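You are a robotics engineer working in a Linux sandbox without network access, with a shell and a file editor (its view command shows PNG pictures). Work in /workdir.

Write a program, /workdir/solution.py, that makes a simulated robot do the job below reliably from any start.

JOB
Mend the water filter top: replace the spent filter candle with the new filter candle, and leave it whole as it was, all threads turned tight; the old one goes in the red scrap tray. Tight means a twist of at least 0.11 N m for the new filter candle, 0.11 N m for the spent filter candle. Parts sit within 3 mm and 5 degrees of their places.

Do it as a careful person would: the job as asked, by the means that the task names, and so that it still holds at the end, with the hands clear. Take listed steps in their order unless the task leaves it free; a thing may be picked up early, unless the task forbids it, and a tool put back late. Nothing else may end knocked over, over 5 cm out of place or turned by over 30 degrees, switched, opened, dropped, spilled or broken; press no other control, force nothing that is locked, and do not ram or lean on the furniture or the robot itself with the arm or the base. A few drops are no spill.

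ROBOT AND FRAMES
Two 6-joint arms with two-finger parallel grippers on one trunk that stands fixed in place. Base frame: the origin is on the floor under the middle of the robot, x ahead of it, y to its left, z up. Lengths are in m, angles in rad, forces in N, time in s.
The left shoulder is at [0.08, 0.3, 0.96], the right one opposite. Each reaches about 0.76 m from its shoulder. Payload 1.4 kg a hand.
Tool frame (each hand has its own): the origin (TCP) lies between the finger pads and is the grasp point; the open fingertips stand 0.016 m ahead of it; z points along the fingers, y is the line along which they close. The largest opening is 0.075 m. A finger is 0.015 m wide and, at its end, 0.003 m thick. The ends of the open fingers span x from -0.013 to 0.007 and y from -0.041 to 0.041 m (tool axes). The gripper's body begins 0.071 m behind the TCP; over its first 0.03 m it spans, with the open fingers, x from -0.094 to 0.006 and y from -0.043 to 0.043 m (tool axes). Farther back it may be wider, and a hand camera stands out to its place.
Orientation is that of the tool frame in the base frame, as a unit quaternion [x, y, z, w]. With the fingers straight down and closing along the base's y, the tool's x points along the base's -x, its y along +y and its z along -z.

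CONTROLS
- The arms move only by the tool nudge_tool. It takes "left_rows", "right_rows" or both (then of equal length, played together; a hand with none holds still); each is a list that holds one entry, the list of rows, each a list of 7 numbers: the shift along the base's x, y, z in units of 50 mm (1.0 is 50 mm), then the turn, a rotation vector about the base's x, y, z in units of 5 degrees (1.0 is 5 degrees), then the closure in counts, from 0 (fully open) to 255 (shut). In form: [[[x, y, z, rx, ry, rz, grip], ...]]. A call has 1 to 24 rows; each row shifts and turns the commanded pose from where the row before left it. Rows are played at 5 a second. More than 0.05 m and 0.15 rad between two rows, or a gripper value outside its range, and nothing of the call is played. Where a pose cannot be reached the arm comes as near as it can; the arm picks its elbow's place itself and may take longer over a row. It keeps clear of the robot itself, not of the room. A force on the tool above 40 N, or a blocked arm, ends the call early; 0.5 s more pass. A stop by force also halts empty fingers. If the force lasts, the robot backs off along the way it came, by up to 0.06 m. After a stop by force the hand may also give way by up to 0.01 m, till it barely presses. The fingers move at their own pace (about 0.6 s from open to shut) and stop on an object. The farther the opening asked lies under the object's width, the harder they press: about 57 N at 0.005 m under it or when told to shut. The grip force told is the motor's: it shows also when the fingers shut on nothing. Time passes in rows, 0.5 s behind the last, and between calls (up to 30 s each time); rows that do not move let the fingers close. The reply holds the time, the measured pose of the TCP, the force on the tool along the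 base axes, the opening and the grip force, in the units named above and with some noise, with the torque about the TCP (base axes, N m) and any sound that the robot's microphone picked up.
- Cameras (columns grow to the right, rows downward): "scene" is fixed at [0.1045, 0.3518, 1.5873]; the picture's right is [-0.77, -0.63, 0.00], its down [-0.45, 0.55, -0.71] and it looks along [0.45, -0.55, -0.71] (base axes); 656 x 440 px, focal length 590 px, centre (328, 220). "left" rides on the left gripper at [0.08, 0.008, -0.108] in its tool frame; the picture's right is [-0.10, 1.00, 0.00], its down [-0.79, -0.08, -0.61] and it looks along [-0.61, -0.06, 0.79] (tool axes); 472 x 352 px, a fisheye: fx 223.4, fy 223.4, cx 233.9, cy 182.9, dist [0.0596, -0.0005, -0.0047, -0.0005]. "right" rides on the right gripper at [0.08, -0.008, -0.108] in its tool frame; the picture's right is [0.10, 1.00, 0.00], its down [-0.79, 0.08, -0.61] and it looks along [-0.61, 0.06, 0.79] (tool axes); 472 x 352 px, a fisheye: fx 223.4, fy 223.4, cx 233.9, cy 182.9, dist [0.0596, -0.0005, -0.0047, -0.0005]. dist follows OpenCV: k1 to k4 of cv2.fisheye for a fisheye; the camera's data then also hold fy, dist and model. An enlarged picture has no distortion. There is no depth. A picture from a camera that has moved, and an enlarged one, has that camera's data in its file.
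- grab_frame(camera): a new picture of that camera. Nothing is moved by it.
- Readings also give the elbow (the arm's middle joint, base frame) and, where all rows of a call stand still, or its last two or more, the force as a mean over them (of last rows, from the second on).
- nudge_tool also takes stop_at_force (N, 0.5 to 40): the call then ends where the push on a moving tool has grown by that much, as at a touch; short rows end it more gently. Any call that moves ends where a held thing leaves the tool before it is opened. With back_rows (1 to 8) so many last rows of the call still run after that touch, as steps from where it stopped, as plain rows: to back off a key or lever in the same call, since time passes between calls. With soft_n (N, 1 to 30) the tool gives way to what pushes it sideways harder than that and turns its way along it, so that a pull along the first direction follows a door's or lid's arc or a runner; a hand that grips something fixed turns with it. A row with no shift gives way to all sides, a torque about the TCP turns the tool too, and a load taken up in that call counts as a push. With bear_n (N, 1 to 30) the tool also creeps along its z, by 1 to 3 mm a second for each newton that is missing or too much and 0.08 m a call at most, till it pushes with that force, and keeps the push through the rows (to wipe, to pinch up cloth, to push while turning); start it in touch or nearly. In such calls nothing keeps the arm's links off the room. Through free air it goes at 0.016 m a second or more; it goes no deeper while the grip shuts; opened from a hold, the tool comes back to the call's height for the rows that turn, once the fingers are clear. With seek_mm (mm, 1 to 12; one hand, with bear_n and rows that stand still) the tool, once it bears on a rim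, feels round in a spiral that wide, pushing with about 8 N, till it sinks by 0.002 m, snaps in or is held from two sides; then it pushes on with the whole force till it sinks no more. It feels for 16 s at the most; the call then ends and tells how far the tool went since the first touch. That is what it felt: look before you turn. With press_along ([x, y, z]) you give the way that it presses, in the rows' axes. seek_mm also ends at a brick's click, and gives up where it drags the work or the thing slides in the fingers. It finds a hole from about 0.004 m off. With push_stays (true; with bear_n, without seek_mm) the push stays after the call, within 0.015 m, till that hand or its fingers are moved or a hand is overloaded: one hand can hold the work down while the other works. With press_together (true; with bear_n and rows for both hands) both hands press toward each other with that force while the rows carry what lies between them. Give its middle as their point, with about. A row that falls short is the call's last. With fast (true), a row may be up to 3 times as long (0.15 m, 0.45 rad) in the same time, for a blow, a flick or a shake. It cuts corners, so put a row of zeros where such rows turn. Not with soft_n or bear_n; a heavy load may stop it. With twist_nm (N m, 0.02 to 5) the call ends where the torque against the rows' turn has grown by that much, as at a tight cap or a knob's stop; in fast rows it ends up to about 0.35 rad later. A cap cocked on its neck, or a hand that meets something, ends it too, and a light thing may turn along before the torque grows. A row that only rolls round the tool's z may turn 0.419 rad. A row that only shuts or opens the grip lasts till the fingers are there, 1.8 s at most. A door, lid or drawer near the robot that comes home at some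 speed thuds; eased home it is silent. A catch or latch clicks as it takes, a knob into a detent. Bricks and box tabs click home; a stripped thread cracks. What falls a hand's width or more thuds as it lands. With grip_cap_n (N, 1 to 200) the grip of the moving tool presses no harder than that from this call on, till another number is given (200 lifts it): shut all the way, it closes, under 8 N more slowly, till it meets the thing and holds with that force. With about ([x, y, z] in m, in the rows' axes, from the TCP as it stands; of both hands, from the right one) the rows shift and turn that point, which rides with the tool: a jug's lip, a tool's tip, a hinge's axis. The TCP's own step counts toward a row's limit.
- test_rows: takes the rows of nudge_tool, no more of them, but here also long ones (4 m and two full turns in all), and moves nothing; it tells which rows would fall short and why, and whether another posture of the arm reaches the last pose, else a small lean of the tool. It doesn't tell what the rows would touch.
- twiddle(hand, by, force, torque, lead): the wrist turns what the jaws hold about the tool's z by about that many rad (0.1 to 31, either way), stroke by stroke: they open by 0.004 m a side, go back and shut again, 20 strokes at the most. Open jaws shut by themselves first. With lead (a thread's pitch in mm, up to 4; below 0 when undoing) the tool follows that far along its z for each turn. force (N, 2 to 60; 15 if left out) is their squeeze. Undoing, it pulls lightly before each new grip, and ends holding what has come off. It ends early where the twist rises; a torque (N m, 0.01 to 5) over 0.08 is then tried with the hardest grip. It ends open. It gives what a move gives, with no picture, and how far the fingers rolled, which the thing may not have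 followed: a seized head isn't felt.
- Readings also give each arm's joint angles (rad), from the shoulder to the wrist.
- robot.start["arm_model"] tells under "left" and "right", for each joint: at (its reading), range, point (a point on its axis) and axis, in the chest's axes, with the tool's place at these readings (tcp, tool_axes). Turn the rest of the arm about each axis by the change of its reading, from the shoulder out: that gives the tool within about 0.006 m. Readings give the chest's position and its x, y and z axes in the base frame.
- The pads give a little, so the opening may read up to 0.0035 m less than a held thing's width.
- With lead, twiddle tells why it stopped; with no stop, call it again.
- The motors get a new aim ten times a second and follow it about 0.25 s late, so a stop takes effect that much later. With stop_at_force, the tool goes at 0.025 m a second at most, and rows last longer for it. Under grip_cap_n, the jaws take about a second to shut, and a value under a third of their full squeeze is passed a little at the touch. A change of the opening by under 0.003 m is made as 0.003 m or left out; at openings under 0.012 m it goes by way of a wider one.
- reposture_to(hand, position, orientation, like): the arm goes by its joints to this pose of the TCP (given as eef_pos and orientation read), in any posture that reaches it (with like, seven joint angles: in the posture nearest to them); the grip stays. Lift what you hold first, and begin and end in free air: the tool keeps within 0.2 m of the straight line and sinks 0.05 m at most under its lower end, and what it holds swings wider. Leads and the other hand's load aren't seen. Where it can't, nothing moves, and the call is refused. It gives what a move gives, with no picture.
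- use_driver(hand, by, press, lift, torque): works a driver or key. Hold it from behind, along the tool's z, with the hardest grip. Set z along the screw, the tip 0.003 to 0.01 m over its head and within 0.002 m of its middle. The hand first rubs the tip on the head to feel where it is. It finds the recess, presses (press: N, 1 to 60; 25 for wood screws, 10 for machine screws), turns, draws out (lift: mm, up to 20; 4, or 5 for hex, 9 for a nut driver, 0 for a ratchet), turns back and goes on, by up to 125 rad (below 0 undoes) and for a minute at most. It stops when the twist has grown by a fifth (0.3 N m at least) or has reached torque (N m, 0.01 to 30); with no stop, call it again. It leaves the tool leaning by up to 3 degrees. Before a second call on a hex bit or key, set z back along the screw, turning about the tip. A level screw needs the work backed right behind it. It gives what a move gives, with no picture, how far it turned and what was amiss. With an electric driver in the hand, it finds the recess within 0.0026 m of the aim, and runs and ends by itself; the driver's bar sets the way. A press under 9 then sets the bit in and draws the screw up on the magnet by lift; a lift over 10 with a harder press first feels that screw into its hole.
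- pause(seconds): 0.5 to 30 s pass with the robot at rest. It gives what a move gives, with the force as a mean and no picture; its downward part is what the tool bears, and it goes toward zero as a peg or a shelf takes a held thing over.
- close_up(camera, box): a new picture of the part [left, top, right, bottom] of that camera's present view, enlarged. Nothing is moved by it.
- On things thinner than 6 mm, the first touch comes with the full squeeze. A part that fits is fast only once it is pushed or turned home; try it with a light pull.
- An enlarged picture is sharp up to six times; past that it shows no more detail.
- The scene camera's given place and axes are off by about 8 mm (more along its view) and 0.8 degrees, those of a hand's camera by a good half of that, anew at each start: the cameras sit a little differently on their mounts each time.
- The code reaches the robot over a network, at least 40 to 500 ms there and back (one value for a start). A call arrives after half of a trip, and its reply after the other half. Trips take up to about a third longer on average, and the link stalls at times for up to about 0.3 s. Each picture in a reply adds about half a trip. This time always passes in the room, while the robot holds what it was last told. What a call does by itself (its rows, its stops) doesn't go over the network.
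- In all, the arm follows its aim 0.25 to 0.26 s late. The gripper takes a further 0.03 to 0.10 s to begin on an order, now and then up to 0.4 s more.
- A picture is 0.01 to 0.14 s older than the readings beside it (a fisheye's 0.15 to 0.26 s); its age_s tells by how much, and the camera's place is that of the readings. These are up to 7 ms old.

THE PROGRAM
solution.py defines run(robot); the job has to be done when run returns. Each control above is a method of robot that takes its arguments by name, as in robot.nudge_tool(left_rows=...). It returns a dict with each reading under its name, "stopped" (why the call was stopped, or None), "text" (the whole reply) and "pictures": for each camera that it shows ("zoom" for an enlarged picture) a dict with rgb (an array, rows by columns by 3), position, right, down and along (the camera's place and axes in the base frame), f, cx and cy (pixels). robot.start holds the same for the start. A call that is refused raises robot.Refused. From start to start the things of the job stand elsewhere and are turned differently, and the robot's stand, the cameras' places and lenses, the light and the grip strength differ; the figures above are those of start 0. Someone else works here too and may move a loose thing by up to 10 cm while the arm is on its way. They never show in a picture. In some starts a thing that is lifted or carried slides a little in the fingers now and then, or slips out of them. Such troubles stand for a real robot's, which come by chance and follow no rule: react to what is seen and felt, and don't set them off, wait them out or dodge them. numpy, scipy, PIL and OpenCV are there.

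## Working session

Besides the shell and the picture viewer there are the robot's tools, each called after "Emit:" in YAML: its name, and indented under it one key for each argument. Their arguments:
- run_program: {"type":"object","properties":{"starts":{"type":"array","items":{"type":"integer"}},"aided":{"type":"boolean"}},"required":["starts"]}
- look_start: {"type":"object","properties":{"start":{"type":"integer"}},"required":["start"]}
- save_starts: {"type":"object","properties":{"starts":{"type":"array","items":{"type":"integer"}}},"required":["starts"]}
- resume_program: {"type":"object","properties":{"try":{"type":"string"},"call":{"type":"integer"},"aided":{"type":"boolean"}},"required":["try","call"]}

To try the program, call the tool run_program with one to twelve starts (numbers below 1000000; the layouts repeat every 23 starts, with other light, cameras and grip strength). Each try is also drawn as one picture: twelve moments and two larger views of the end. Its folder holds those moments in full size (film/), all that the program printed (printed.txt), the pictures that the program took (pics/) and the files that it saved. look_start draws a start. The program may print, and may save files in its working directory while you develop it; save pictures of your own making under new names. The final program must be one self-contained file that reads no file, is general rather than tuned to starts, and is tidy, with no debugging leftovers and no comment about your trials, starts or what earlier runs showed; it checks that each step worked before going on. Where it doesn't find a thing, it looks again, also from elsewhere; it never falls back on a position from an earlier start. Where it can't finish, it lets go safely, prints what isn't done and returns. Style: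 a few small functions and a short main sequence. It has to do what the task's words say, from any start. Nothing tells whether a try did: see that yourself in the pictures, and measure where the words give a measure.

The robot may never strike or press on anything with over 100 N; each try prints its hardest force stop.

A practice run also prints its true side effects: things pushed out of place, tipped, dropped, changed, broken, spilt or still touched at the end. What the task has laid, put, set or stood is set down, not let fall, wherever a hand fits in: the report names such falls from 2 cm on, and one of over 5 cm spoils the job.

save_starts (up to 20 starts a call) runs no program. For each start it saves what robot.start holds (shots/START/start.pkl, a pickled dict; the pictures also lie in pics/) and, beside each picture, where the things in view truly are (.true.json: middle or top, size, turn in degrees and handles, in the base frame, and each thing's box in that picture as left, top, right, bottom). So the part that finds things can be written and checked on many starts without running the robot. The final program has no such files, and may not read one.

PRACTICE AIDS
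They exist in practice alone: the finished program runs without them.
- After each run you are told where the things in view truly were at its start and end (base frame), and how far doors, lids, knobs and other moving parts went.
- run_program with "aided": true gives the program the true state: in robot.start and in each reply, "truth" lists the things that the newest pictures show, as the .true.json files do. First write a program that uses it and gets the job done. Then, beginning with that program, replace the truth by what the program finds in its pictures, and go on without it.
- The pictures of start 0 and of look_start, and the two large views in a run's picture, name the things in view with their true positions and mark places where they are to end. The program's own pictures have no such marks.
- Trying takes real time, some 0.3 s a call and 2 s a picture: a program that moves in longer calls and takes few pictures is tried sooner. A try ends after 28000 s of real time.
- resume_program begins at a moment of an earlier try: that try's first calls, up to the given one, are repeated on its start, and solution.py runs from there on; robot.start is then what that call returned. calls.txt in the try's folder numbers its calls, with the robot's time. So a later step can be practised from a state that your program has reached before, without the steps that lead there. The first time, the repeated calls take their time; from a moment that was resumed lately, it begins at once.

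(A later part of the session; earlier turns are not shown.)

Emit:
run_program:
  starts: [0,3,7,8]
  aided: true

```text
start 0: the program ran to its end; ended at 220 s after 210 calls; force stops 0; side effects: none; picture: runs/014_start0/film.png
truly, at the start (base frame, m): chamber lid middle [0.547, -0.31, 0.889], turned -90.0 degrees; new filter candle middle [0.505, 0.145, 0.774], turned 13.0 degrees; red scrap tray top [0.532, -0.123, 0.751], turned 66.0 degrees; filter chamber middle [0.547, -0.31, 0.808], turned -90.0 degrees; scrap tray middle [0.532, -0.123, 0.762], turned -24.0 degrees; filter work board middle [0.547, -0.11, 0.748], turned -90.0 degrees
truly, at the end (base frame, m): chamber lid middle [0.547, -0.31, 0.889], turned -90.0 degrees; new filter candle middle [0.505, 0.145, 0.774], turned 13.0 degrees; red scrap tray top [0.532, -0.123, 0.751], turned 66.0 degrees; filter chamber middle [0.547, -0.31, 0.808], turned -90.0 degrees; scrap tray middle [0.532, -0.123, 0.762], turned -24.0 degrees; filter work board middle [0.547, -0.11, 0.748], turned -90.0 degrees; leaflet middle [0.83, -0.104, 0.868], turned -90.0 degrees

start 3: the program ran to its end; ended at 220 s after 210 calls; force stops 0; side effects: none; picture: runs/014_start3/film.png
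truly, at the start (base frame, m): chamber lid middle [0.547, -0.36, 0.889], turned -90.0 degrees; new filter candle middle [0.507, 0.055, 0.774], turned -102.0 degrees; red scrap tray top [0.502, -0.084, 0.751], turned -89.0 degrees; filter chamber middle [0.547, -0.36, 0.808], turned -90.0 degrees; scrap tray middle [0.502, -0.084, 0.762], turned -179.0 degrees; filter work board middle [0.547, -0.16, 0.748], turned -90.0 degrees; washing basket middle [0.62, 0.455, 0.78], turned 0.0 degrees; green school t-shirt middle [0.623, 0.461, 0.769], its own corners (two of the hem, then the upper outer ends) [[0.636, 0.428, 0.745], [0.64, 0.454, 0.74], [0.708, 0.519, 0.74], [0.521, 0.434, 0.74]], the middle of its top edge [0.605, 0.505, 0.741], 22% lying open
truly, at the end (base frame, m): chamber lid middle [0.547, -0.36, 0.889], turned -90.0 degrees; new filter candle middle [0.507, 0.055, 0.774], turned -102.0 degrees; red scrap tray top [0.502, -0.084, 0.751], turned -89.0 degrees; filter chamber middle [0.547, -0.36, 0.808], turned -90.0 degrees; filter work board middle [0.547, -0.16, 0.748], turned -90.0 degrees; scrap tray middle [0.502, -0.084, 0.762], turned -179.0 degrees; leaflet middle [0.828, -0.16, 0.868], turned -90.0 degrees; washing basket middle [0.62, 0.455, 0.78], turned 0.0 degrees; green school t-shirt middle [0.623, 0.461, 0.769], its own corners (two of the hem, then the upper outer ends) [[0.636, 0.428, 0.745], [0.64, 0.454, 0.74], [0.708, 0.519, 0.74], [0.521, 0.434, 0.74]], the middle of its top edge [0.605, 0.505, 0.741], 22% lying open

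start 7: the program ran to its end; ended at 284 s after 210 calls; force stops 0; side effects: none; picture: runs/014_start7/film.png
truly, at the start (base frame, m): chamber lid middle [0.397, -0.26, 0.889], turned -90.0 degrees; new filter candle middle [0.408, 0.266, 0.774], turned -18.0 degrees; red scrap tray top [0.431, -0.011, 0.751], turned -139.0 degrees; filter chamber middle [0.397, -0.26, 0.808], turned -90.0 degrees; washing basket middle [0.47, 0.555, 0.78], turned 0.0 degrees; green school t-shirt middle [0.473, 0.561, 0.769], its own corners (two of the hem, then the upper outer ends) [[0.486, 0.528, 0.745], [0.49, 0.554, 0.74], [0.558, 0.619, 0.74], [0.371, 0.534, 0.74]], the middle of its top edge [0.455, 0.605, 0.741], 22% lying open; filter work board middle [0.397, -0.06, 0.748], turned -90.0 degrees; scrap tray middle [0.431, -0.011, 0.762], turned 131.0 degrees
truly, at the end (base frame, m): chamber lid middle [0.397, -0.26, 0.889], turned -90.0 degrees; new filter candle middle [0.408, 0.266, 0.774], turned -18.0 degrees; red scrap tray top [0.431, -0.011, 0.751], turned -139.0 degrees; filter chamber middle [0.397, -0.26, 0.808], turned -90.0 degrees; leaflet middle [0.678, -0.06, 0.868], turned -90.0 degrees; filter work board middle [0.397, -0.06, 0.748], turned -90.0 degrees; scrap tray middle [0.431, -0.011, 0.762], turned 131.0 degrees; washing basket middle [0.47, 0.555, 0.78], turned 0.0 degrees; green school t-shirt middle [0.473, 0.561, 0.769], its own corners (two of the hem, then the upper outer ends) [[0.486, 0.528, 0.745], [0.49, 0.554, 0.74], [0.558, 0.619, 0.74], [0.371, 0.534, 0.74]], the middle of its top edge [0.455, 0.605, 0.741], 22% lying open

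start 8: the program ran to its end; ended at 276 s after 210 calls; force stops 0; side effects: none; picture: runs/014_start8/film.png
truly, at the start (base frame, m): chamber lid middle [0.497, -0.36, 0.889], turned -90.0 degrees; new filter candle middle [0.502, 0.064, 0.774], turned 17.0 degrees; red scrap tray top [0.493, -0.172, 0.751], turned -68.0 degrees; filter chamber middle [0.497, -0.36, 0.808], turned -90.0 degrees; green school t-shirt middle [0.573, 0.461, 0.769], its own corners (two of the hem, then the upper outer ends) [[0.586, 0.428, 0.745], [0.59, 0.454, 0.74], [0.658, 0.519, 0.74], [0.471, 0.434, 0.74]], the middle of its top edge [0.555, 0.505, 0.741], 22% lying open; washing basket middle [0.57, 0.455, 0.78], turned 0.0 degrees; scrap tray middle [0.493, -0.172, 0.762], turned -158.0 degrees; filter work board middle [0.497, -0.16, 0.748], turned -90.0 degrees
truly, at the end (base frame, m): chamber lid middle [0.497, -0.36, 0.889], turned -90.0 degrees; new filter candle middle [0.502, 0.064, 0.774], turned 17.0 degrees; red scrap tray top [0.493, -0.172, 0.751], turned -68.0 degrees; filter chamber middle [0.497, -0.36, 0.808], turned -90.0 degrees; scrap tray middle [0.493, -0.172, 0.762], turned -158.0 degrees; filter work board middle [0.497, -0.16, 0.748], turned -90.0 degrees; leaflet middle [0.778, -0.16, 0.868], turned -90.0 degrees; green school t-shirt middle [0.573, 0.461, 0.769], its own corners (two of the hem, then the upper outer ends) [[0.586, 0.428, 0.745], [0.59, 0.454, 0.74], [0.658, 0.519, 0.74], [0.471, 0.434, 0.74]], the middle of its top edge [0.555, 0.505, 0.741], 22% lying open; washing basket middle [0.57, 0.455, 0.78], turned 0.0 degrees
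```

```bash
cd /workdir; ls; ls src dev runs | head -120; wc -l src/*; cat dev/mk.sh
```

```text
__pycache__
dev
mont.py
pics
runs
shots
solution.py
src
src_011
src_012
src_old
start0
tmp
dev:
bl.py
bundle.py
cam.py
cm.py
d.sh
e1.py
e2.py
e3.py
e4.py
e5.py
e6.py
e7.py
ev.py
fv.py
ho.py
ih.py
jm.py
jm2.py
jm3.py
jm4.py
jm5.py
kin.py
lg.py
lib.py
mk.sh
mock.py
mock0.py
model0.py
o1.py
o2.py
o3.py
o4.py
o5.py
o6.py
p1.py
p2.py
p3.py
p4.py
pl.py
pp.py
reach.py
rec.py
rec2.py
s1.py
shape.py
slip.py
stiff.py
sv.py
t1.py
t2.py
tm.py
tr.py
xlib.py

runs:
002_start0
003_start0
004_start0
005_start0
006_start0
007_start0
008_start0
009_start0
010_start0
011_start0
011_start3
011_start7
012_start23
012_start24
012_start25
012_start26
012_start27
012_start28
012_start29
012_start30
012_start31
012_start32
012_start33
012_start34
013_start0
013_start3
014_start0
014_start3
014_start7
014_start8

src:
a_geom.py
b_arm.py
c_vision.py
d_parts.py
e_job.py
   65 src/a_geom.py
  177 src/b_arm.py
  177 src/c_vision.py
  180 src/d_parts.py
  392 src/e_job.py
  991 total
cd /workdir; cat src/[a-e]_*.py ${1:+dev/$1.py} > solution.py; python3 -m py_compile solution.py; wc -l solution.py
```

```bash
cd /workdir; cat src/a_geom.py src/b_arm.py
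```

```text
import cv2
import numpy as np
from scipy.linalg import block_diag
from scipy.ndimage import map_coordinates
from scipy.optimize import least_squares
from scipy.spatial.transform import Rotation

DEG = np.pi / 180
UP = np.array([0.0, 0.0, 1.0])


class Trouble(Exception):
    """A step did not work."""


# ---------------------------------------------------------------- poses (4 x 4)

def pose(at=(0, 0, 0), turn=(0, 0, 0)):
    T = np.eye(4)
    T[:3, :3] = cv2.Rodrigues(np.array(turn, float))[0]
    T[:3, 3] = at
    return T


def turn_of(T):
    return Rotation.from_matrix(T[:3, :3]).as_rotvec()


def inv(T):
    return np.linalg.inv(T)


def apply(T, points):
    return np.asarray(points) @ T[:3, :3].T + T[:3, 3]


def norm(v):
    return np.linalg.norm(v, axis=-1)


def unit(v):
    return v / (norm(v)[..., None] + 1e-12)


def step(A, B):
    """Shift and turn, in the outer axes, that lead from pose A to pose B."""
    return np.r_[B[:3, 3] - A[:3, 3], turn_of(B @ inv(A))]


def stepped(T, by):
    """T shifted and turned about its own origin, in the outer axes."""
    out = pose(turn=np.r_[by, 0, 0, 0][3:6]) @ T
    out[:3, 3] = T[:3, 3] + by[:3]
    return out


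def raised(T, height):
    return stepped(T, height * UP)


def pointing(at, heading, lean=0.0):
    """Fingers down with the camera behind them, then leant forward along the heading."""
    return pose(at, heading * UP) @ pose(turn=(0, np.pi - lean, 0))


# ---------------------------------------------------------------- arms

JOINTS = [0, 1, 3, 4, 5, 6]
FRICTION = np.array([0.27, 0.85, 0.8, 0.5, 0.55, 0.4]) * DEG  # how far each joint trails its aim
STIFFNESS = np.array([80, 80, 80, 10, 10, 10])  # N m a radian
MARGIN = 0.025  # aims keep this far from the joints' limits, and targets twice as far
OPEN = 0.075
IN_FRONT = np.array([0.5, 0, 0.747])  # where the search for the work board begins


def parts_of(way, pace):
    """Fractions that cut a way into rows of at most `pace` times the longest row."""
    count = int(max(norm(way[:3]) / 0.05, norm(way[3:]) / 0.15) / pace) + 1
    return np.arange(1, count + 1) / count


class Arm:
    """One arm, moved in the frame of the work board (origin in the middle of its top)."""

    def __init__(self, robot, side, readings):
        self.robot, self.side, self.readings = robot, side, readings
        model = robot.start["arm_model"][side]
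        chest = np.array(robot.start["chest position"])
        self.rest = np.array(model["at"])[JOINTS]
        self.low, self.high = np.array(model["range"])[JOINTS].T + [[2 * MARGIN], [-2 * MARGIN]]
        self.low[2] = 0.42  # the elbow is straight at about 0.15
        self.pivots = np.array(model["point"])[JOINTS] + chest
        self.axes = unit(np.array(model["axis"])[JOINTS])
        tool = Rotation.from_matrix(np.transpose(model["tool_axes"])).as_rotvec()
        self.tool = pose(model["tcp"] + chest, tool)
        self.errors = np.r_[np.zeros(6), -IN_FRONT]  # six joint offsets, then the shift from base to board
        self.doubt = np.diag(np.r_[np.array([4, 0.7, 0.7, 4, 3, 4]) * DEG, 0.2, 0.2, 0.02] ** 2)
        self.mount = self.told_mount(robot.start["pictures"][side])
        self.mount[:3, 3] = 0.08, 0.008 if side == "left" else -0.008, -0.108
        self.command = self.read_pose()
        self.target, self.way = self.joints(), np.zeros(6)  # where each joint should be, and which way it last ran
        self.sag, self.friction = np.zeros(6), FRICTION
        self.grip = 0.0
        self.load, self.hold = None, None  # the part in the hand, and the tool's pose in that part's frame

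    def read(self, name):
        return np.array(self.readings[f"{self.side}_{name}"])

    def read_pose(self):
        return pose(self.read("eef_pos"), Rotation.from_quat(self.read("orientation")).as_rotvec())

    def told_mount(self, picture):
        axes = np.transpose([picture["right"], picture["down"], picture["along"]])
        return inv(self.read_pose()) @ pose(picture["position"], Rotation.from_matrix(axes).as_rotvec())

    def joints(self):
        return self.read("joint angles")[JOINTS]

    def gap(self):
        return float(self.read("finger_gap"))

    def chain(self, q):
        """Tool pose and Jacobian at the joint angles q."""
        T, axes, pivots = np.eye(4), [], []
        for axis, pivot, angle in zip(self.axes, self.pivots, q - self.rest):
            axes.append(T[:3, :3] @ axis)
            pivots.append(apply(T, pivot))
            joint = pose(turn=axis * angle)
            joint[:3, 3] = pivot - apply(joint, pivot)
            T = T @ joint
        T = T @ self.tool
        return T, np.c_[np.cross(axes, T[:3, 3] - pivots), axes].T

    def placed(self, q, errors=None):
        """Where the tool truly is at the joint readings q."""
        errors = self.errors if errors is None else errors
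        return pose(errors[6:]) @ self.chain(q + errors[:6])[0]

    def where(self, errors=None):
        q = self.joints()
        return self.placed(q, errors) @ inv(self.chain(q)[0]) @ self.read_pose()

    def solve(self, goal, q):
        """Joint readings that bring the tool nearest to the goal, and the room left to their limits."""
        goal = pose(-self.errors[6:]) @ goal
        weights = np.repeat([10.0, 1.0], 3)
        low, high = self.low, self.high
        for _ in range(30):
            T, jacobian = self.chain(q + self.errors[:6])
            miss, jacobian = weights * step(T, goal), weights[:, None] * jacobian
            if norm(miss) < 2e-4:
                return q, min((q - low).min(), (high - q).min())
            for _ in range(2):
                change = np.linalg.solve(jacobian.T @ jacobian + 1e-3 * np.eye(6), jacobian.T @ miss)
                jacobian = jacobian * ~((q <= low) & (change < 0) | (q >= high) & (change > 0))
            q = np.clip(q + change * min(1, 0.4 / (abs(change).max() + 1e-9)), low, high)
        return q, -norm(miss)

    def room(self, *goals):
        """The least room to the joint limits over these poses; below zero if one is out of reach."""
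        return min(self.solve(goal, self.rest)[1] for goal in goals)

    def swing(self, goal):
        """Poses on the way to a goal by the joints, for large turns."""
        return [self.placed(q) for q in np.linspace(self.target, self.solve(goal, self.rest)[0], 6)[1:]]

    def shoulder(self):
        return self.pivots[0][:2] + self.errors[6:8]

    def heading(self, point):
        """Direction from the shoulder to a point."""
        x, y = point[:2] - self.shoulder()
        return np.arctan2(y, x)

    def aims(self, goals, pace, press):
        """Commanded poses, one a row, along straight lines through the goals, pressing down with that force."""
        here, turned_at, aims = self.placed(self.target), self.joints(), [self.command]
        for goal in goals:
            way = step(here, goal)
            for part in parts_of(way, 0.8 * pace):
                self.target = self.solve(stepped(here, way * part), self.target)[0]
                runs = abs(self.target - turned_at) > 0.0012
                self.way = np.where(runs, np.sign(self.target - turned_at), self.way)
                turned_at = np.where(runs, self.target, turned_at)
                lead = self.sag + self.way * self.friction - press * self.chain(self.target)[1][2] / STIFFNESS
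                row = step(aims[-1], self.chain(np.clip(self.target + lead, self.low - MARGIN, self.high + MARGIN))[0])
                aims += [stepped(aims[-1], row * share) for share in parts_of(row, 0.98)]
            here = goal
        return aims[1:] + aims[-1:]

    def rows(self, aims):
        rows = []
        for before, aim in zip([self.command] + aims, aims):
            way = step(before, aim)
            rows.append([*map(float, way / np.repeat([0.05, 5 * DEG], 3)), self.grip])
        return rows

    def call(self, control, **arguments):
        reply = getattr(self.robot, control)(**arguments)
        self.readings.update(reply)
        return reply

    def play(self, aims, **options):
        for first in range(0, len(aims), 24):
            batch = aims[first:first + 24]
            reply = self.call("nudge_tool", **{f"{self.side}_rows": [self.rows(batch)]}, **options)
            if reply["stopped"] or "out of reach" in reply["text"]:
                self.command, self.target = self.read_pose(), self.joints()
                raise Trouble(reply["stopped"] or "a pose is out of reach")
            self.command = batch[-1]

    def push(self, *goals, pace=1.2, press=0):
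        """Go through the goals; the soft joints give way to whatever the hand meets."""
        self.play(self.aims(goals, pace, press))

    def move(self, *goals, pace=1.2, within=1.0):
        """Go through free air, learn what the joints trail by and correct till the readings are that close."""
        for _ in range(5):
            self.push(*goals, pace=pace)
            short = self.target - self.joints()
            self.sag = np.clip(self.sag + 0.6 * short, -3 * DEG, 3 * DEG)
            self.friction = np.clip(self.friction + 0.25 * short * self.way, FRICTION / 2, FRICTION * 2.5)
            goals = goals[-1:]
            if norm(step(self.where(), goals[0]) * [1, 1, 1, 0.1, 0.1, 0.1]) < within:
                break

    def relax(self):
        """Stop pressing on anything: aim at where the joints are."""
        self.target, self.way = self.joints(), np.zeros(6)
        self.push(self.placed(self.target))

    def jaws(self, opening):
        self.grip = float(np.clip(255 * (1 - opening / OPEN), 0, 255))
        self.play([self.command], grip_cap_n=30)

    def look(self, hide=True):
        self.call("pause", seconds=0.5)  # a picture is older than the readings beside it
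        picture = self.robot.grab_frame(camera=self.side)["pictures"][self.side]
        view = View(picture, self.where() @ self.mount)
        return hide_hand(view, self) if hide else view
```

```bash
cd /workdir; cat src/c_vision.py
```

```text
# ---------------------------------------------------------------- pictures

class View:
    """A hand camera's picture with the camera's pose."""

    def __init__(self, picture, camera):
        self.camera = camera
        self.rgb = np.asarray(picture["rgb"])
        self.focus, self.centre = picture["f"], np.array([picture["cx"], picture["cy"]])
        self.lens = np.poly1d([c for k in picture["dist"][::-1] for c in (k, 0)] + [1, 0])
        self.smooth = cv2.GaussianBlur(self.rgb.astype(np.float32), (0, 0), 0.6)
        self.usable = np.ones(self.rgb.shape[:2], np.uint8)
        v, u = np.indices(self.usable.shape)
        self.usable[np.hypot(u - self.centre[0], v - self.centre[1]) > 1.1 * self.focus] = 0
        self.usable[[0, 1, -2, -1]] = self.usable[:, [0, 1, -2, -1]] = 0

    def pixels(self, points):
        """Project points given in the camera's frame."""
        off_axis = norm(points[..., :2])[..., None] + 1e-12
        angle = np.minimum(np.arctan2(off_axis, points[..., 2:]), 1.6)
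        return self.centre + self.focus * self.lens(angle) * points[..., :2] / off_axis

    def rays(self, pixels):
        """Directions, in the board's frame, that pixels look along."""
        flat = (np.asarray(pixels, float) - self.centre) / self.focus
        angles = np.linspace(0, 1.6, 400)
        angle = np.interp(norm(flat), self.lens(angles), angles)[..., None]
        return np.concatenate([np.sin(angle) * unit(flat), np.cos(angle)], -1) @ self.camera[:3, :3].T

    def on_level(self, pixels, height):
        rays = self.rays(pixels)
        return self.camera[:3, 3] + rays * ((height - self.camera[2, 3]) / np.minimum(rays[..., 2:], -0.05))

    def sample(self, pixels):
        flat = pixels.reshape(-1, pixels.shape[-2], 2).astype(np.float32)
        return cv2.remap(self.smooth, flat, None, cv2.INTER_LINEAR, None, cv2.BORDER_REPLICATE).reshape(*pixels.shape[:-1], 3)

    def sees(self, pixels):
        return map_coordinates(self.usable, [pixels[..., 1], pixels[..., 0]], order=0) > 0

    def cover(self, corners):
        """Leave out the pixels within a polygon."""
        corners = [corners.round().astype(np.int32)]
        cv2.fillPoly(self.usable, corners, 0)
        cv2.polylines(self.usable, corners, True, 0, 6)

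    def across(self, points, along):
        """Pixels of edge points (camera's frame) and the picture's directions across the edge."""
        pixels = self.pixels(points)
        along = unit(self.pixels(points + 1e-4 * along) - pixels)
        return pixels, along[..., ::-1] * [1, -1]

    def edges(self, pixels, across, contrast, reach):
        """The strongest step of the expected kind within `reach` pixels of each point."""
        offsets = np.arange(-reach - 1.5, reach + 1.6, 0.5)
        colours = self.sample(pixels[:, None] + offsets[:, None] * across[:, None])
        strength = strength_of(colours[:, 4:], colours[:, :-4], contrast[:, None])
        offsets, index = offsets[2:-2], np.arange(len(pixels))
        best = np.argmax((strength * (1 - 0.4 * (offsets / reach) ** 2))[:, 1:-1], 1) + 1
        left, peak, right = (strength[index, best + k] for k in (-1, 0, 1))
        shift = offsets[best] + np.clip(0.25 * (left - right) / np.minimum(left - 2 * peak + right, -1e-6), -0.7, 0.7)
        found = pixels + shift[:, None] * across
        return found, (peak > 0.025) & (abs(shift) <= reach) & self.sees(found)


def tint(rgb):
    """Brightness, blue against yellow and green against red; light and shade change only the first."""
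    logs = np.log(rgb + 12)
    return logs @ np.array([[0.15, -0.5, -1], [0.15, -0.5, 1], [0.15, 1, 0]], np.float32)


def strength_of(left, right, contrast):
    """The size of a step of colour, weighted by how well it agrees with the expected contrast."""
    agreement = (unit(tint(left) - tint(right)) * contrast).sum(-1) + 0.3 * ~contrast.any(-1)
    return norm(left - right) / np.sqrt(60 * (left + right + 60).sum(-1)) * np.clip(0.35 + agreement, 0, 1)


def polyline(corners, contrast, count):
    """Edge samples, each a row of place, direction and the contrast of its left to its right."""
    parts = (np.arange(count)[:, None] + 0.5) / count
    return np.vstack([np.c_[a + parts * (b - a), np.tile(np.r_[unit(b - a), contrast], (count, 1))]
                      for a, b in zip(corners, corners[1:])])


def fit(view, outline, place, doubt, reaches):
    """Pull an outline onto the picture's edges.

    place(x) is the thing's pose in the camera's frame, where x has the mean zero and the
    covariance `doubt`; outline(eye) gives its edge samples as seen from a point of its frame.
    Returns x, its covariance and the share of the outline that lies on edges.
    """
    x, prior, share = np.zeros(len(doubt)), np.linalg.cholesky(inv(doubt)).T, 0.0
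    for reach in reaches:
        T = place(x)
        samples = outline(inv(T)[:3, 3])
        pixels, across = view.across(apply(T, samples[:, :3]), samples[:, 3:6] @ T[:3, :3].T)
        found, good = view.edges(pixels, across, samples[:, 6:], reach)
        if good.sum() < 8:
            return x, doubt, 0.0
        slack = max(0.5, reach / 5)

        def misses(x):
            return ((view.pixels(apply(place(x), samples[good, :3])) - found[good]) * across[good]).sum(1)

        def cost(x):
            miss = misses(x) / slack
            return np.r_[np.sign(miss) * np.sqrt(np.log1p(miss ** 2)), prior @ x]

        result = least_squares(cost, x, x_scale=np.sqrt(np.diag(doubt)), max_nfev=12)
        x = result.x
        share = (abs(misses(x)) < 1).sum() / max(view.sees(pixels).sum(), 30)
    return x, inv(result.jac.T @ result.jac), share


# ---------------------------------------------------------------- calibration

FINGER_Z = np.array([16.3, 12.3, 6.3, 0.3, -9.7, -19.7, -29.7]) / 1000
FINGER_BACK_X = np.array([-4.7, -8.3, -13.8, -18.6, -24.8, -31.6, -37.9]) / 1000
FINGER_THICK = np.array([2.6, 3.4, 4.4, 5.5, 7.2, 11.2, 15.4]) / 1000
FINGER_FRONT_X = 0.0063


def finger_corners(gap):
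    """Both fingers' outlines in the tool's frame, as the hand's camera sees them."""
    inner = np.c_[FINGER_BACK_X, np.full(7, gap / 2), FINGER_Z]
    outer = np.c_[np.full(7, FINGER_FRONT_X), gap / 2 + FINGER_THICK, FINGER_Z]
    finger = np.vstack([inner[::-1], [FINGER_FRONT_X, gap / 2, FINGER_Z[0]], outer])
    return finger, finger[::-1] * [1, -1, 1]


def hide_hand(view, arm):
    """Leave out the pixels that the hand itself covers."""
    for finger, side in zip(finger_corners(arm.gap()), (1, -1)):
        root = [[FINGER_FRONT_X, side * (arm.gap() / 2 + 0.036), -0.071], [-0.065, side * arm.gap() / 2, -0.071]]
        view.cover(view.pixels(apply(inv(arm.mount), np.vstack([finger, root[::side]]))))
    body = np.linspace([-0.06, -0.08, -0.06], [-0.06, 0.08, -0.06], 9)
    view.cover(np.vstack([view.pixels(apply(inv(arm.mount), body)), [[420, 270], [420, 360], [50, 360], [50, 270]]]))
    return view


def calibrate_mount(arm, view):
    """Find the camera's place on the hand from where it shows the fingers."""
    samples = np.vstack([polyline(finger, (1, 0, 0), 3) for finger in finger_corners(arm.gap())])
    x, _, share = fit(view, lambda eye: samples, lambda x: inv(pose(x) @ arm.mount),
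                      np.eye(3) * 0.005 ** 2, (16, 10, 6, 3, 2))
    if share > 0.7:
        arm.mount = pose(x) @ arm.mount
    return share > 0.7


def find_board(arm, view):
    """Rough calibration: try many places of the board against the blue top around it."""
    rng = np.random.default_rng(0)
    samples = BOARD.outline(UP)[::2]
    outward = np.cross(samples[:, 3:6], UP)
    mean, spread = np.zeros(6), np.r_[np.minimum(np.sqrt(np.diag(arm.doubt)[6:]), [0.1, 0.15, 0.004]), 0.05, 0.05, 0.06]
    for width in (0.04, 0.03, 0.025, 0.02, 0.015, 0.012):
        tries = mean + spread * rng.standard_normal((2500, 6))
        turns = Rotation.from_rotvec(tries[:, 3:]).as_matrix() @ view.camera[:3, :3]
        inside, outside = (view.pixels((samples[:, :3] + k * width * outward - tries[:, None, :3] - view.camera[:3, 3]) @ turns)
                           for k in (-1, 1))
        change = np.clip(tint(view.sample(outside)) - tint(view.sample(inside)), -0.5, 0.5)[..., 1]
        best = tries[np.argsort(-(change * view.sees(inside) * view.sees(outside)).sum(1))[:40]]
        mean, spread = best.mean(0), best.std(0) * 1.2
    goal = stepped(view.camera, mean) @ inv(arm.mount)
    arm.errors[3:6] += np.linalg.solve(arm.chain(arm.joints())[1][3:, 3:], mean[3:])
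    arm.errors[6:] += step(arm.where(), goal)[:3]


def calibrate_joints(arm, view):
    """Improve the joint offsets and the board's place from the board's edges."""
    play = np.diag(np.repeat([0.002, 0.35 * DEG], 3) ** 2)
    x, doubt, share = fit(view, BOARD.outline, lambda x: inv(stepped(arm.where(arm.errors + x[:9]), x[9:]) @ arm.mount),
                          block_diag(arm.doubt, play), (14, 8, 4, 2, 2))
    if share > 0.5:
        arm.errors, arm.doubt = arm.errors + x[:9], doubt[:9, :9]
    return share > 0.5
```

```bash
cd /workdir; cat src/d_parts.py
```

```text
# ---------------------------------------------------------------- the things

BLACK, WHITE, STEEL, CREAM = (-1, 0, 0), (0.9, 0.4, 0), (0, 0, 0), (0.9, 0, 0.4)
GREEN, BLUE, BROWN, RED, WOOD = (-0.3, 0, 0.9), (0, 1, 0), (0, -0.7, -0.7), (-0.3, 0, -0.95), (0, -1, 0)
PAD = pose((0.002, 0, -0.008))  # the tool's pose from the middle of the pads


def cross2(u, v):
    return u[..., 0] * v[..., 1] - u[..., 1] * v[..., 0]


def grip_at(height, lean):
    """The tool's pose in a part's frame, with the pads at that height (mm) and the fingers leant (degrees)."""
    return pointing(height / 1000 * UP, 0, lean * DEG) @ PAD


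class Box:
    """A rectangular thing with its origin below the middle of its top, which lies at `height`."""

    def __init__(self, name, size, height, colour):
        self.name, self.size, self.height, self.colour = name, np.array(size), height, colour
        self.radius, self.least = norm(self.size[:2]) / 2, 0.6

    def outline(self, eye):
        corners = np.array([[1, 1, 0], [-1, 1, 0], [-1, -1, 0], [1, -1, 0], [1, 1, 0]]) * self.size / 2
        sides = []
        for a, b in zip(corners, corners[1:]):
            level = (self.height - self.size[2] * ((eye - (a + b) / 2) @ (a + b) > 0)) * UP
            sides.append(polyline([a + level, b + level], self.colour, 40))
        return np.vstack(sides)


class Part:
    """A round part. Its profile runs from the middle of its foot, the origin, to the middle of its
    top: radius and height in mm, and the colour of the face that begins there. `seat` is its height
    in the chamber, `entry` the height over that at which it is lined up, `width` its width at the grip."""

    def __init__(self, name, profile, grip=None, width=0, seat=0, entry=0, least=0.55):
        self.name, self.grip, self.least = name, grip, least
        self.width, self.seat, self.entry = width / 1000, seat / 1000, entry / 1000
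        self.corners = np.array([corner[:2] for corner in profile]) / 1000
        self.colours = np.array([corner[2] for corner in profile[:-1]], float)
        self.radius, self.height = self.corners.max(0)

    def hides(self, points, eye):
        """Which of the points lie behind the part."""
        ray = points[:, None] + np.geomspace(0.002, 0.2, 14)[:, None] * unit(eye - points)[:, None]
        ray = np.dstack([norm(ray[..., :2]), ray[..., 2]])[:, :, None]
        a, b, c, d = ray[:, :-1], ray[:, 1:], self.corners[:-1], self.corners[1:]
        return ((cross2(b - a, c - a) * cross2(b - a, d - a) < 0)
                & (cross2(d - c, a - c) * cross2(d - c, b - c) < 0)).any((1, 2))

    def outline(self, eye):
        """Samples of the edges that show from the eye: rims, creases and flanks."""
        away, toward = norm(eye[:2]) + 1e-9, np.arctan2(eye[1], eye[0])
        slopes = unit(np.diff(self.corners, axis=0))
        level = cross2([0, eye[2]] - self.corners[:-1], slopes)
        samples = []
        for k, (corner, slope, colour) in enumerate(zip(self.corners, slopes, self.colours)):
            if slope[1] * away > abs(level[k]):
                spread = np.arccos(-level[k] / (slope[1] * away))
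                ends = self.corners[k:k + 2]
                for side in (1, -1):
                    flank = [circle(*end, toward + side * spread) for end in ends[::side]]
                    samples.append(polyline(flank, colour, int(norm(ends[1] - ends[0]) / 0.003) + 1))
            if k:
                angles = np.linspace(-np.pi, np.pi, int(20 + 700 * corner[0]), endpoint=False)
                before, after = (slopes[j, 1] * away * np.cos(angles) + level[j] > 0 for j in (k - 1, k))
                contrast = np.outer(after, colour) - np.outer(before, self.colours[k - 1])
                rim = (before != after) & (cross2(slopes[k - 1], slope) > 0)
                crease = before & after & (contrast.any(1) | (slopes[k - 1] @ slope < 0.3))
                ring = np.c_[circle(*corner, toward + angles), circle(1, 0, toward + angles + np.pi / 2), unit(contrast)]
                samples.append(ring[rim | crease])
        samples = np.vstack(samples)
        return samples[~self.hides(samples[:, :3], eye)]


def circle(radius, height, angle):
    return np.stack(np.broadcast_arrays(radius * np.cos(angle), radius * np.sin(angle), height), -1)


def candle_of(name, colour, width):
    return Part(name, [(0, 0, BLACK), (5.8, 0, BLACK), (5.8, 9.3, BLACK), (28.5, 9.3, BLACK), (28.5, 16.7, BLACK),
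                       (26.4, 16.7, colour), (26.4, 56.5, colour), (23.2, 64, colour), (12, 67.9, colour), (0, 69.1)],
                grip_at(53, 15), width, seat=13.5, entry=15)


BOARD = Box("work board", (0.34, 0.88, 0.012), 0, WOOD)
TRAY = Box("scrap tray", (0.15, 0.1, 0.025), 0.03, RED)
CHAMBER = Part("chamber", [(0, 0, STEEL), (84.6, 0, STEEL), (84.6, 121.7, STEEL), (83.6, 121.7, STEEL), (83.6, 11, STEEL),
                           (29, 11, BLACK), (29, 22.6, BLACK), (9.4, 22.6, (-1.5, 0, 0)), (0, 15)], least=0.42)
LID = Part("lid", [(0, 0, STEEL), (92, 0, STEEL), (92, 8.6, STEEL), (45, 28, STEEL), (10.8, 31, BLACK),
                   (12.6, 36.6, BLACK), (12.6, 47.2, BLACK), (10, 49.8, BLACK), (0, 49.8)],
           grip_at(43.5, 20), width=25.3, seat=117, entry=14)
DISH = Part("strainer dish", [(0, 0, CREAM), (75, 0, CREAM), (80, 19, CREAM), (87.7, 19, CREAM), (87.7, 20.1, CREAM),
                              (76.5, 20.1, CREAM), (73, 1, CREAM), (25, 1, CREAM), (25, 19.5, CREAM), (23.3, 19.6, GREEN),
                              (23.3, 31, GREEN), (20.8, 35.8, GREEN), (16.5, 35.8, (-0.3, 0, 0)), (0, 35.8)],
            grip_at(17, 20), width=52.8, seat=105, entry=10)
CAGE = Part("candle cage", [(0, 0, BLUE), (33.6, 0, BLUE), (33.6, 78.1, BLUE), (10.7, 78.1, BLUE), (10.7, 94, BLUE), (0, 94)],
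            grip_at(90, 20), width=20.8, seat=10, entry=28)
SPENT, FRESH = candle_of("spent candle", BROWN, 52), candle_of("new candle", WHITE, 50.7)


# ---------------------------------------------------------------- finding them

SAFE = 0.2  # a hand at this height clears everything on the board
RUN_UP = np.array([1.5, 0, 0, 0, 1.5, 1.5]) * DEG  # takes up the play of the unloaded joints the same way at each look


def refine(view, thing, guess, doubt=None, reaches=(12, 8, 5, 3, 2)):
    """A thing's pose near a guess that is good to `doubt` (mm, degrees), and the share of its outline seen."""
    if doubt is None:
        plumb = abs(guess[2, :3])
        doubt = np.r_[5 - 2 * plumb, (1 + 9 * plumb) * [1, 1, 0.01 if isinstance(thing, Part) else 1]]
    seen = inv(view.camera) @ guess
    x, _, share = fit(view, thing.outline, lambda x: seen @ pose(x[:3], x[3:]),
                      np.diag((doubt * np.repeat([0.001, DEG], 3)) ** 2), reaches)
    return guess @ pose(x[:3], x[3:]), share


def square(half, pitch):
    """Level shifts on a grid."""
    line = np.arange(-half, half + 1) * pitch
    return np.array([(x, y, 0) for x in line for y in line])


def search(view, thing, guesses):
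    """Slide each guess over a small level square and refine those that meet the picture's edges best."""
    shifts, ranked = square(4, 0.005), []
    for guess in guesses:
        seen = inv(view.camera) @ guess
        samples = thing.outline(inv(seen)[:3, 3])
        samples = samples[::len(samples) // 60 + 1]
        points = apply(seen, samples[:, :3]) + (shifts @ view.camera[:3, :3])[:, None]
        pixels, across = view.across(points, samples[:, 3:6] @ seen[:3, :3].T)
        strength = strength_of(view.sample(pixels + 2.5 * across), view.sample(pixels - 2.5 * across), samples[:, 6:])
        scores = (np.minimum(strength, 0.3) * view.sees(pixels)).mean(1)
        ranked.append((scores.max(), stepped(guess, shifts[scores.argmax()])))
    ranked.sort(key=lambda entry: -entry[0])
    return max((refine(view, thing, guess, reaches=(8, 5, 3, 2)) for _, guess in ranked[:5]), key=lambda found: found[1])


def hide_load(view, arm):
    """Leave out the pixels that the part in the hand covers."""
    if arm.load:
        points = np.vstack([circle(*corner, np.arange(36) * 10 * DEG) for corner in arm.load.corners])
        pixels = view.pixels(apply(inv(arm.hold @ arm.mount), points))
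        view.cover(cv2.convexHull(pixels.astype(np.float32)))
    return view


def viewpoint(arm, point, turn=0.0):
    """A tool pose from which the camera sees a point well, past what the hand holds."""
    aside = 0.06 + 1.3 * arm.load.radius if arm.load else 0
    for lean in np.arange(10, 60, 4) * DEG:
        back = max(0.13, (clear_height(arm) - point[2]) / np.cos(lean))
        goal = pointing(point, arm.heading(point) + turn, lean) @ pose((-0.01, -aside, -back))
        if arm.load:
            goal = upright(arm, goal[:3, 3] - arm.hold[2, 3] * UP) @ arm.hold
        if arm.room(goal) > 0.1:
            break
    return goal


def find(arm, thing, guesses, confirm=True):
    """Look for a thing at its likely poses, then farther round them and from other places."""
    for aside in (0, 0, 0), (0, -0.12, 0), (0, 0.12, 0), (-0.12, 0, 0):
        aim = apply(guesses[0], thing.height * UP) + aside
        goal = viewpoint(arm, aim)
        travel(arm, arm.placed(arm.solve(goal, arm.rest)[0] - RUN_UP))
        arm.move(goal)
        view = hide_load(arm.look(), arm)
        for half in 0, 3:
            at, share = search(view, thing, [stepped(guess, shift) for guess in guesses for shift in square(half, 0.045)])
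            if share > thing.least:
                far = norm(apply(at, thing.height * UP) - aim) > 0.05
                return find(arm, thing, [at], False) if far and confirm else at
    raise Trouble(f"the {thing.name} is not to be found")
```

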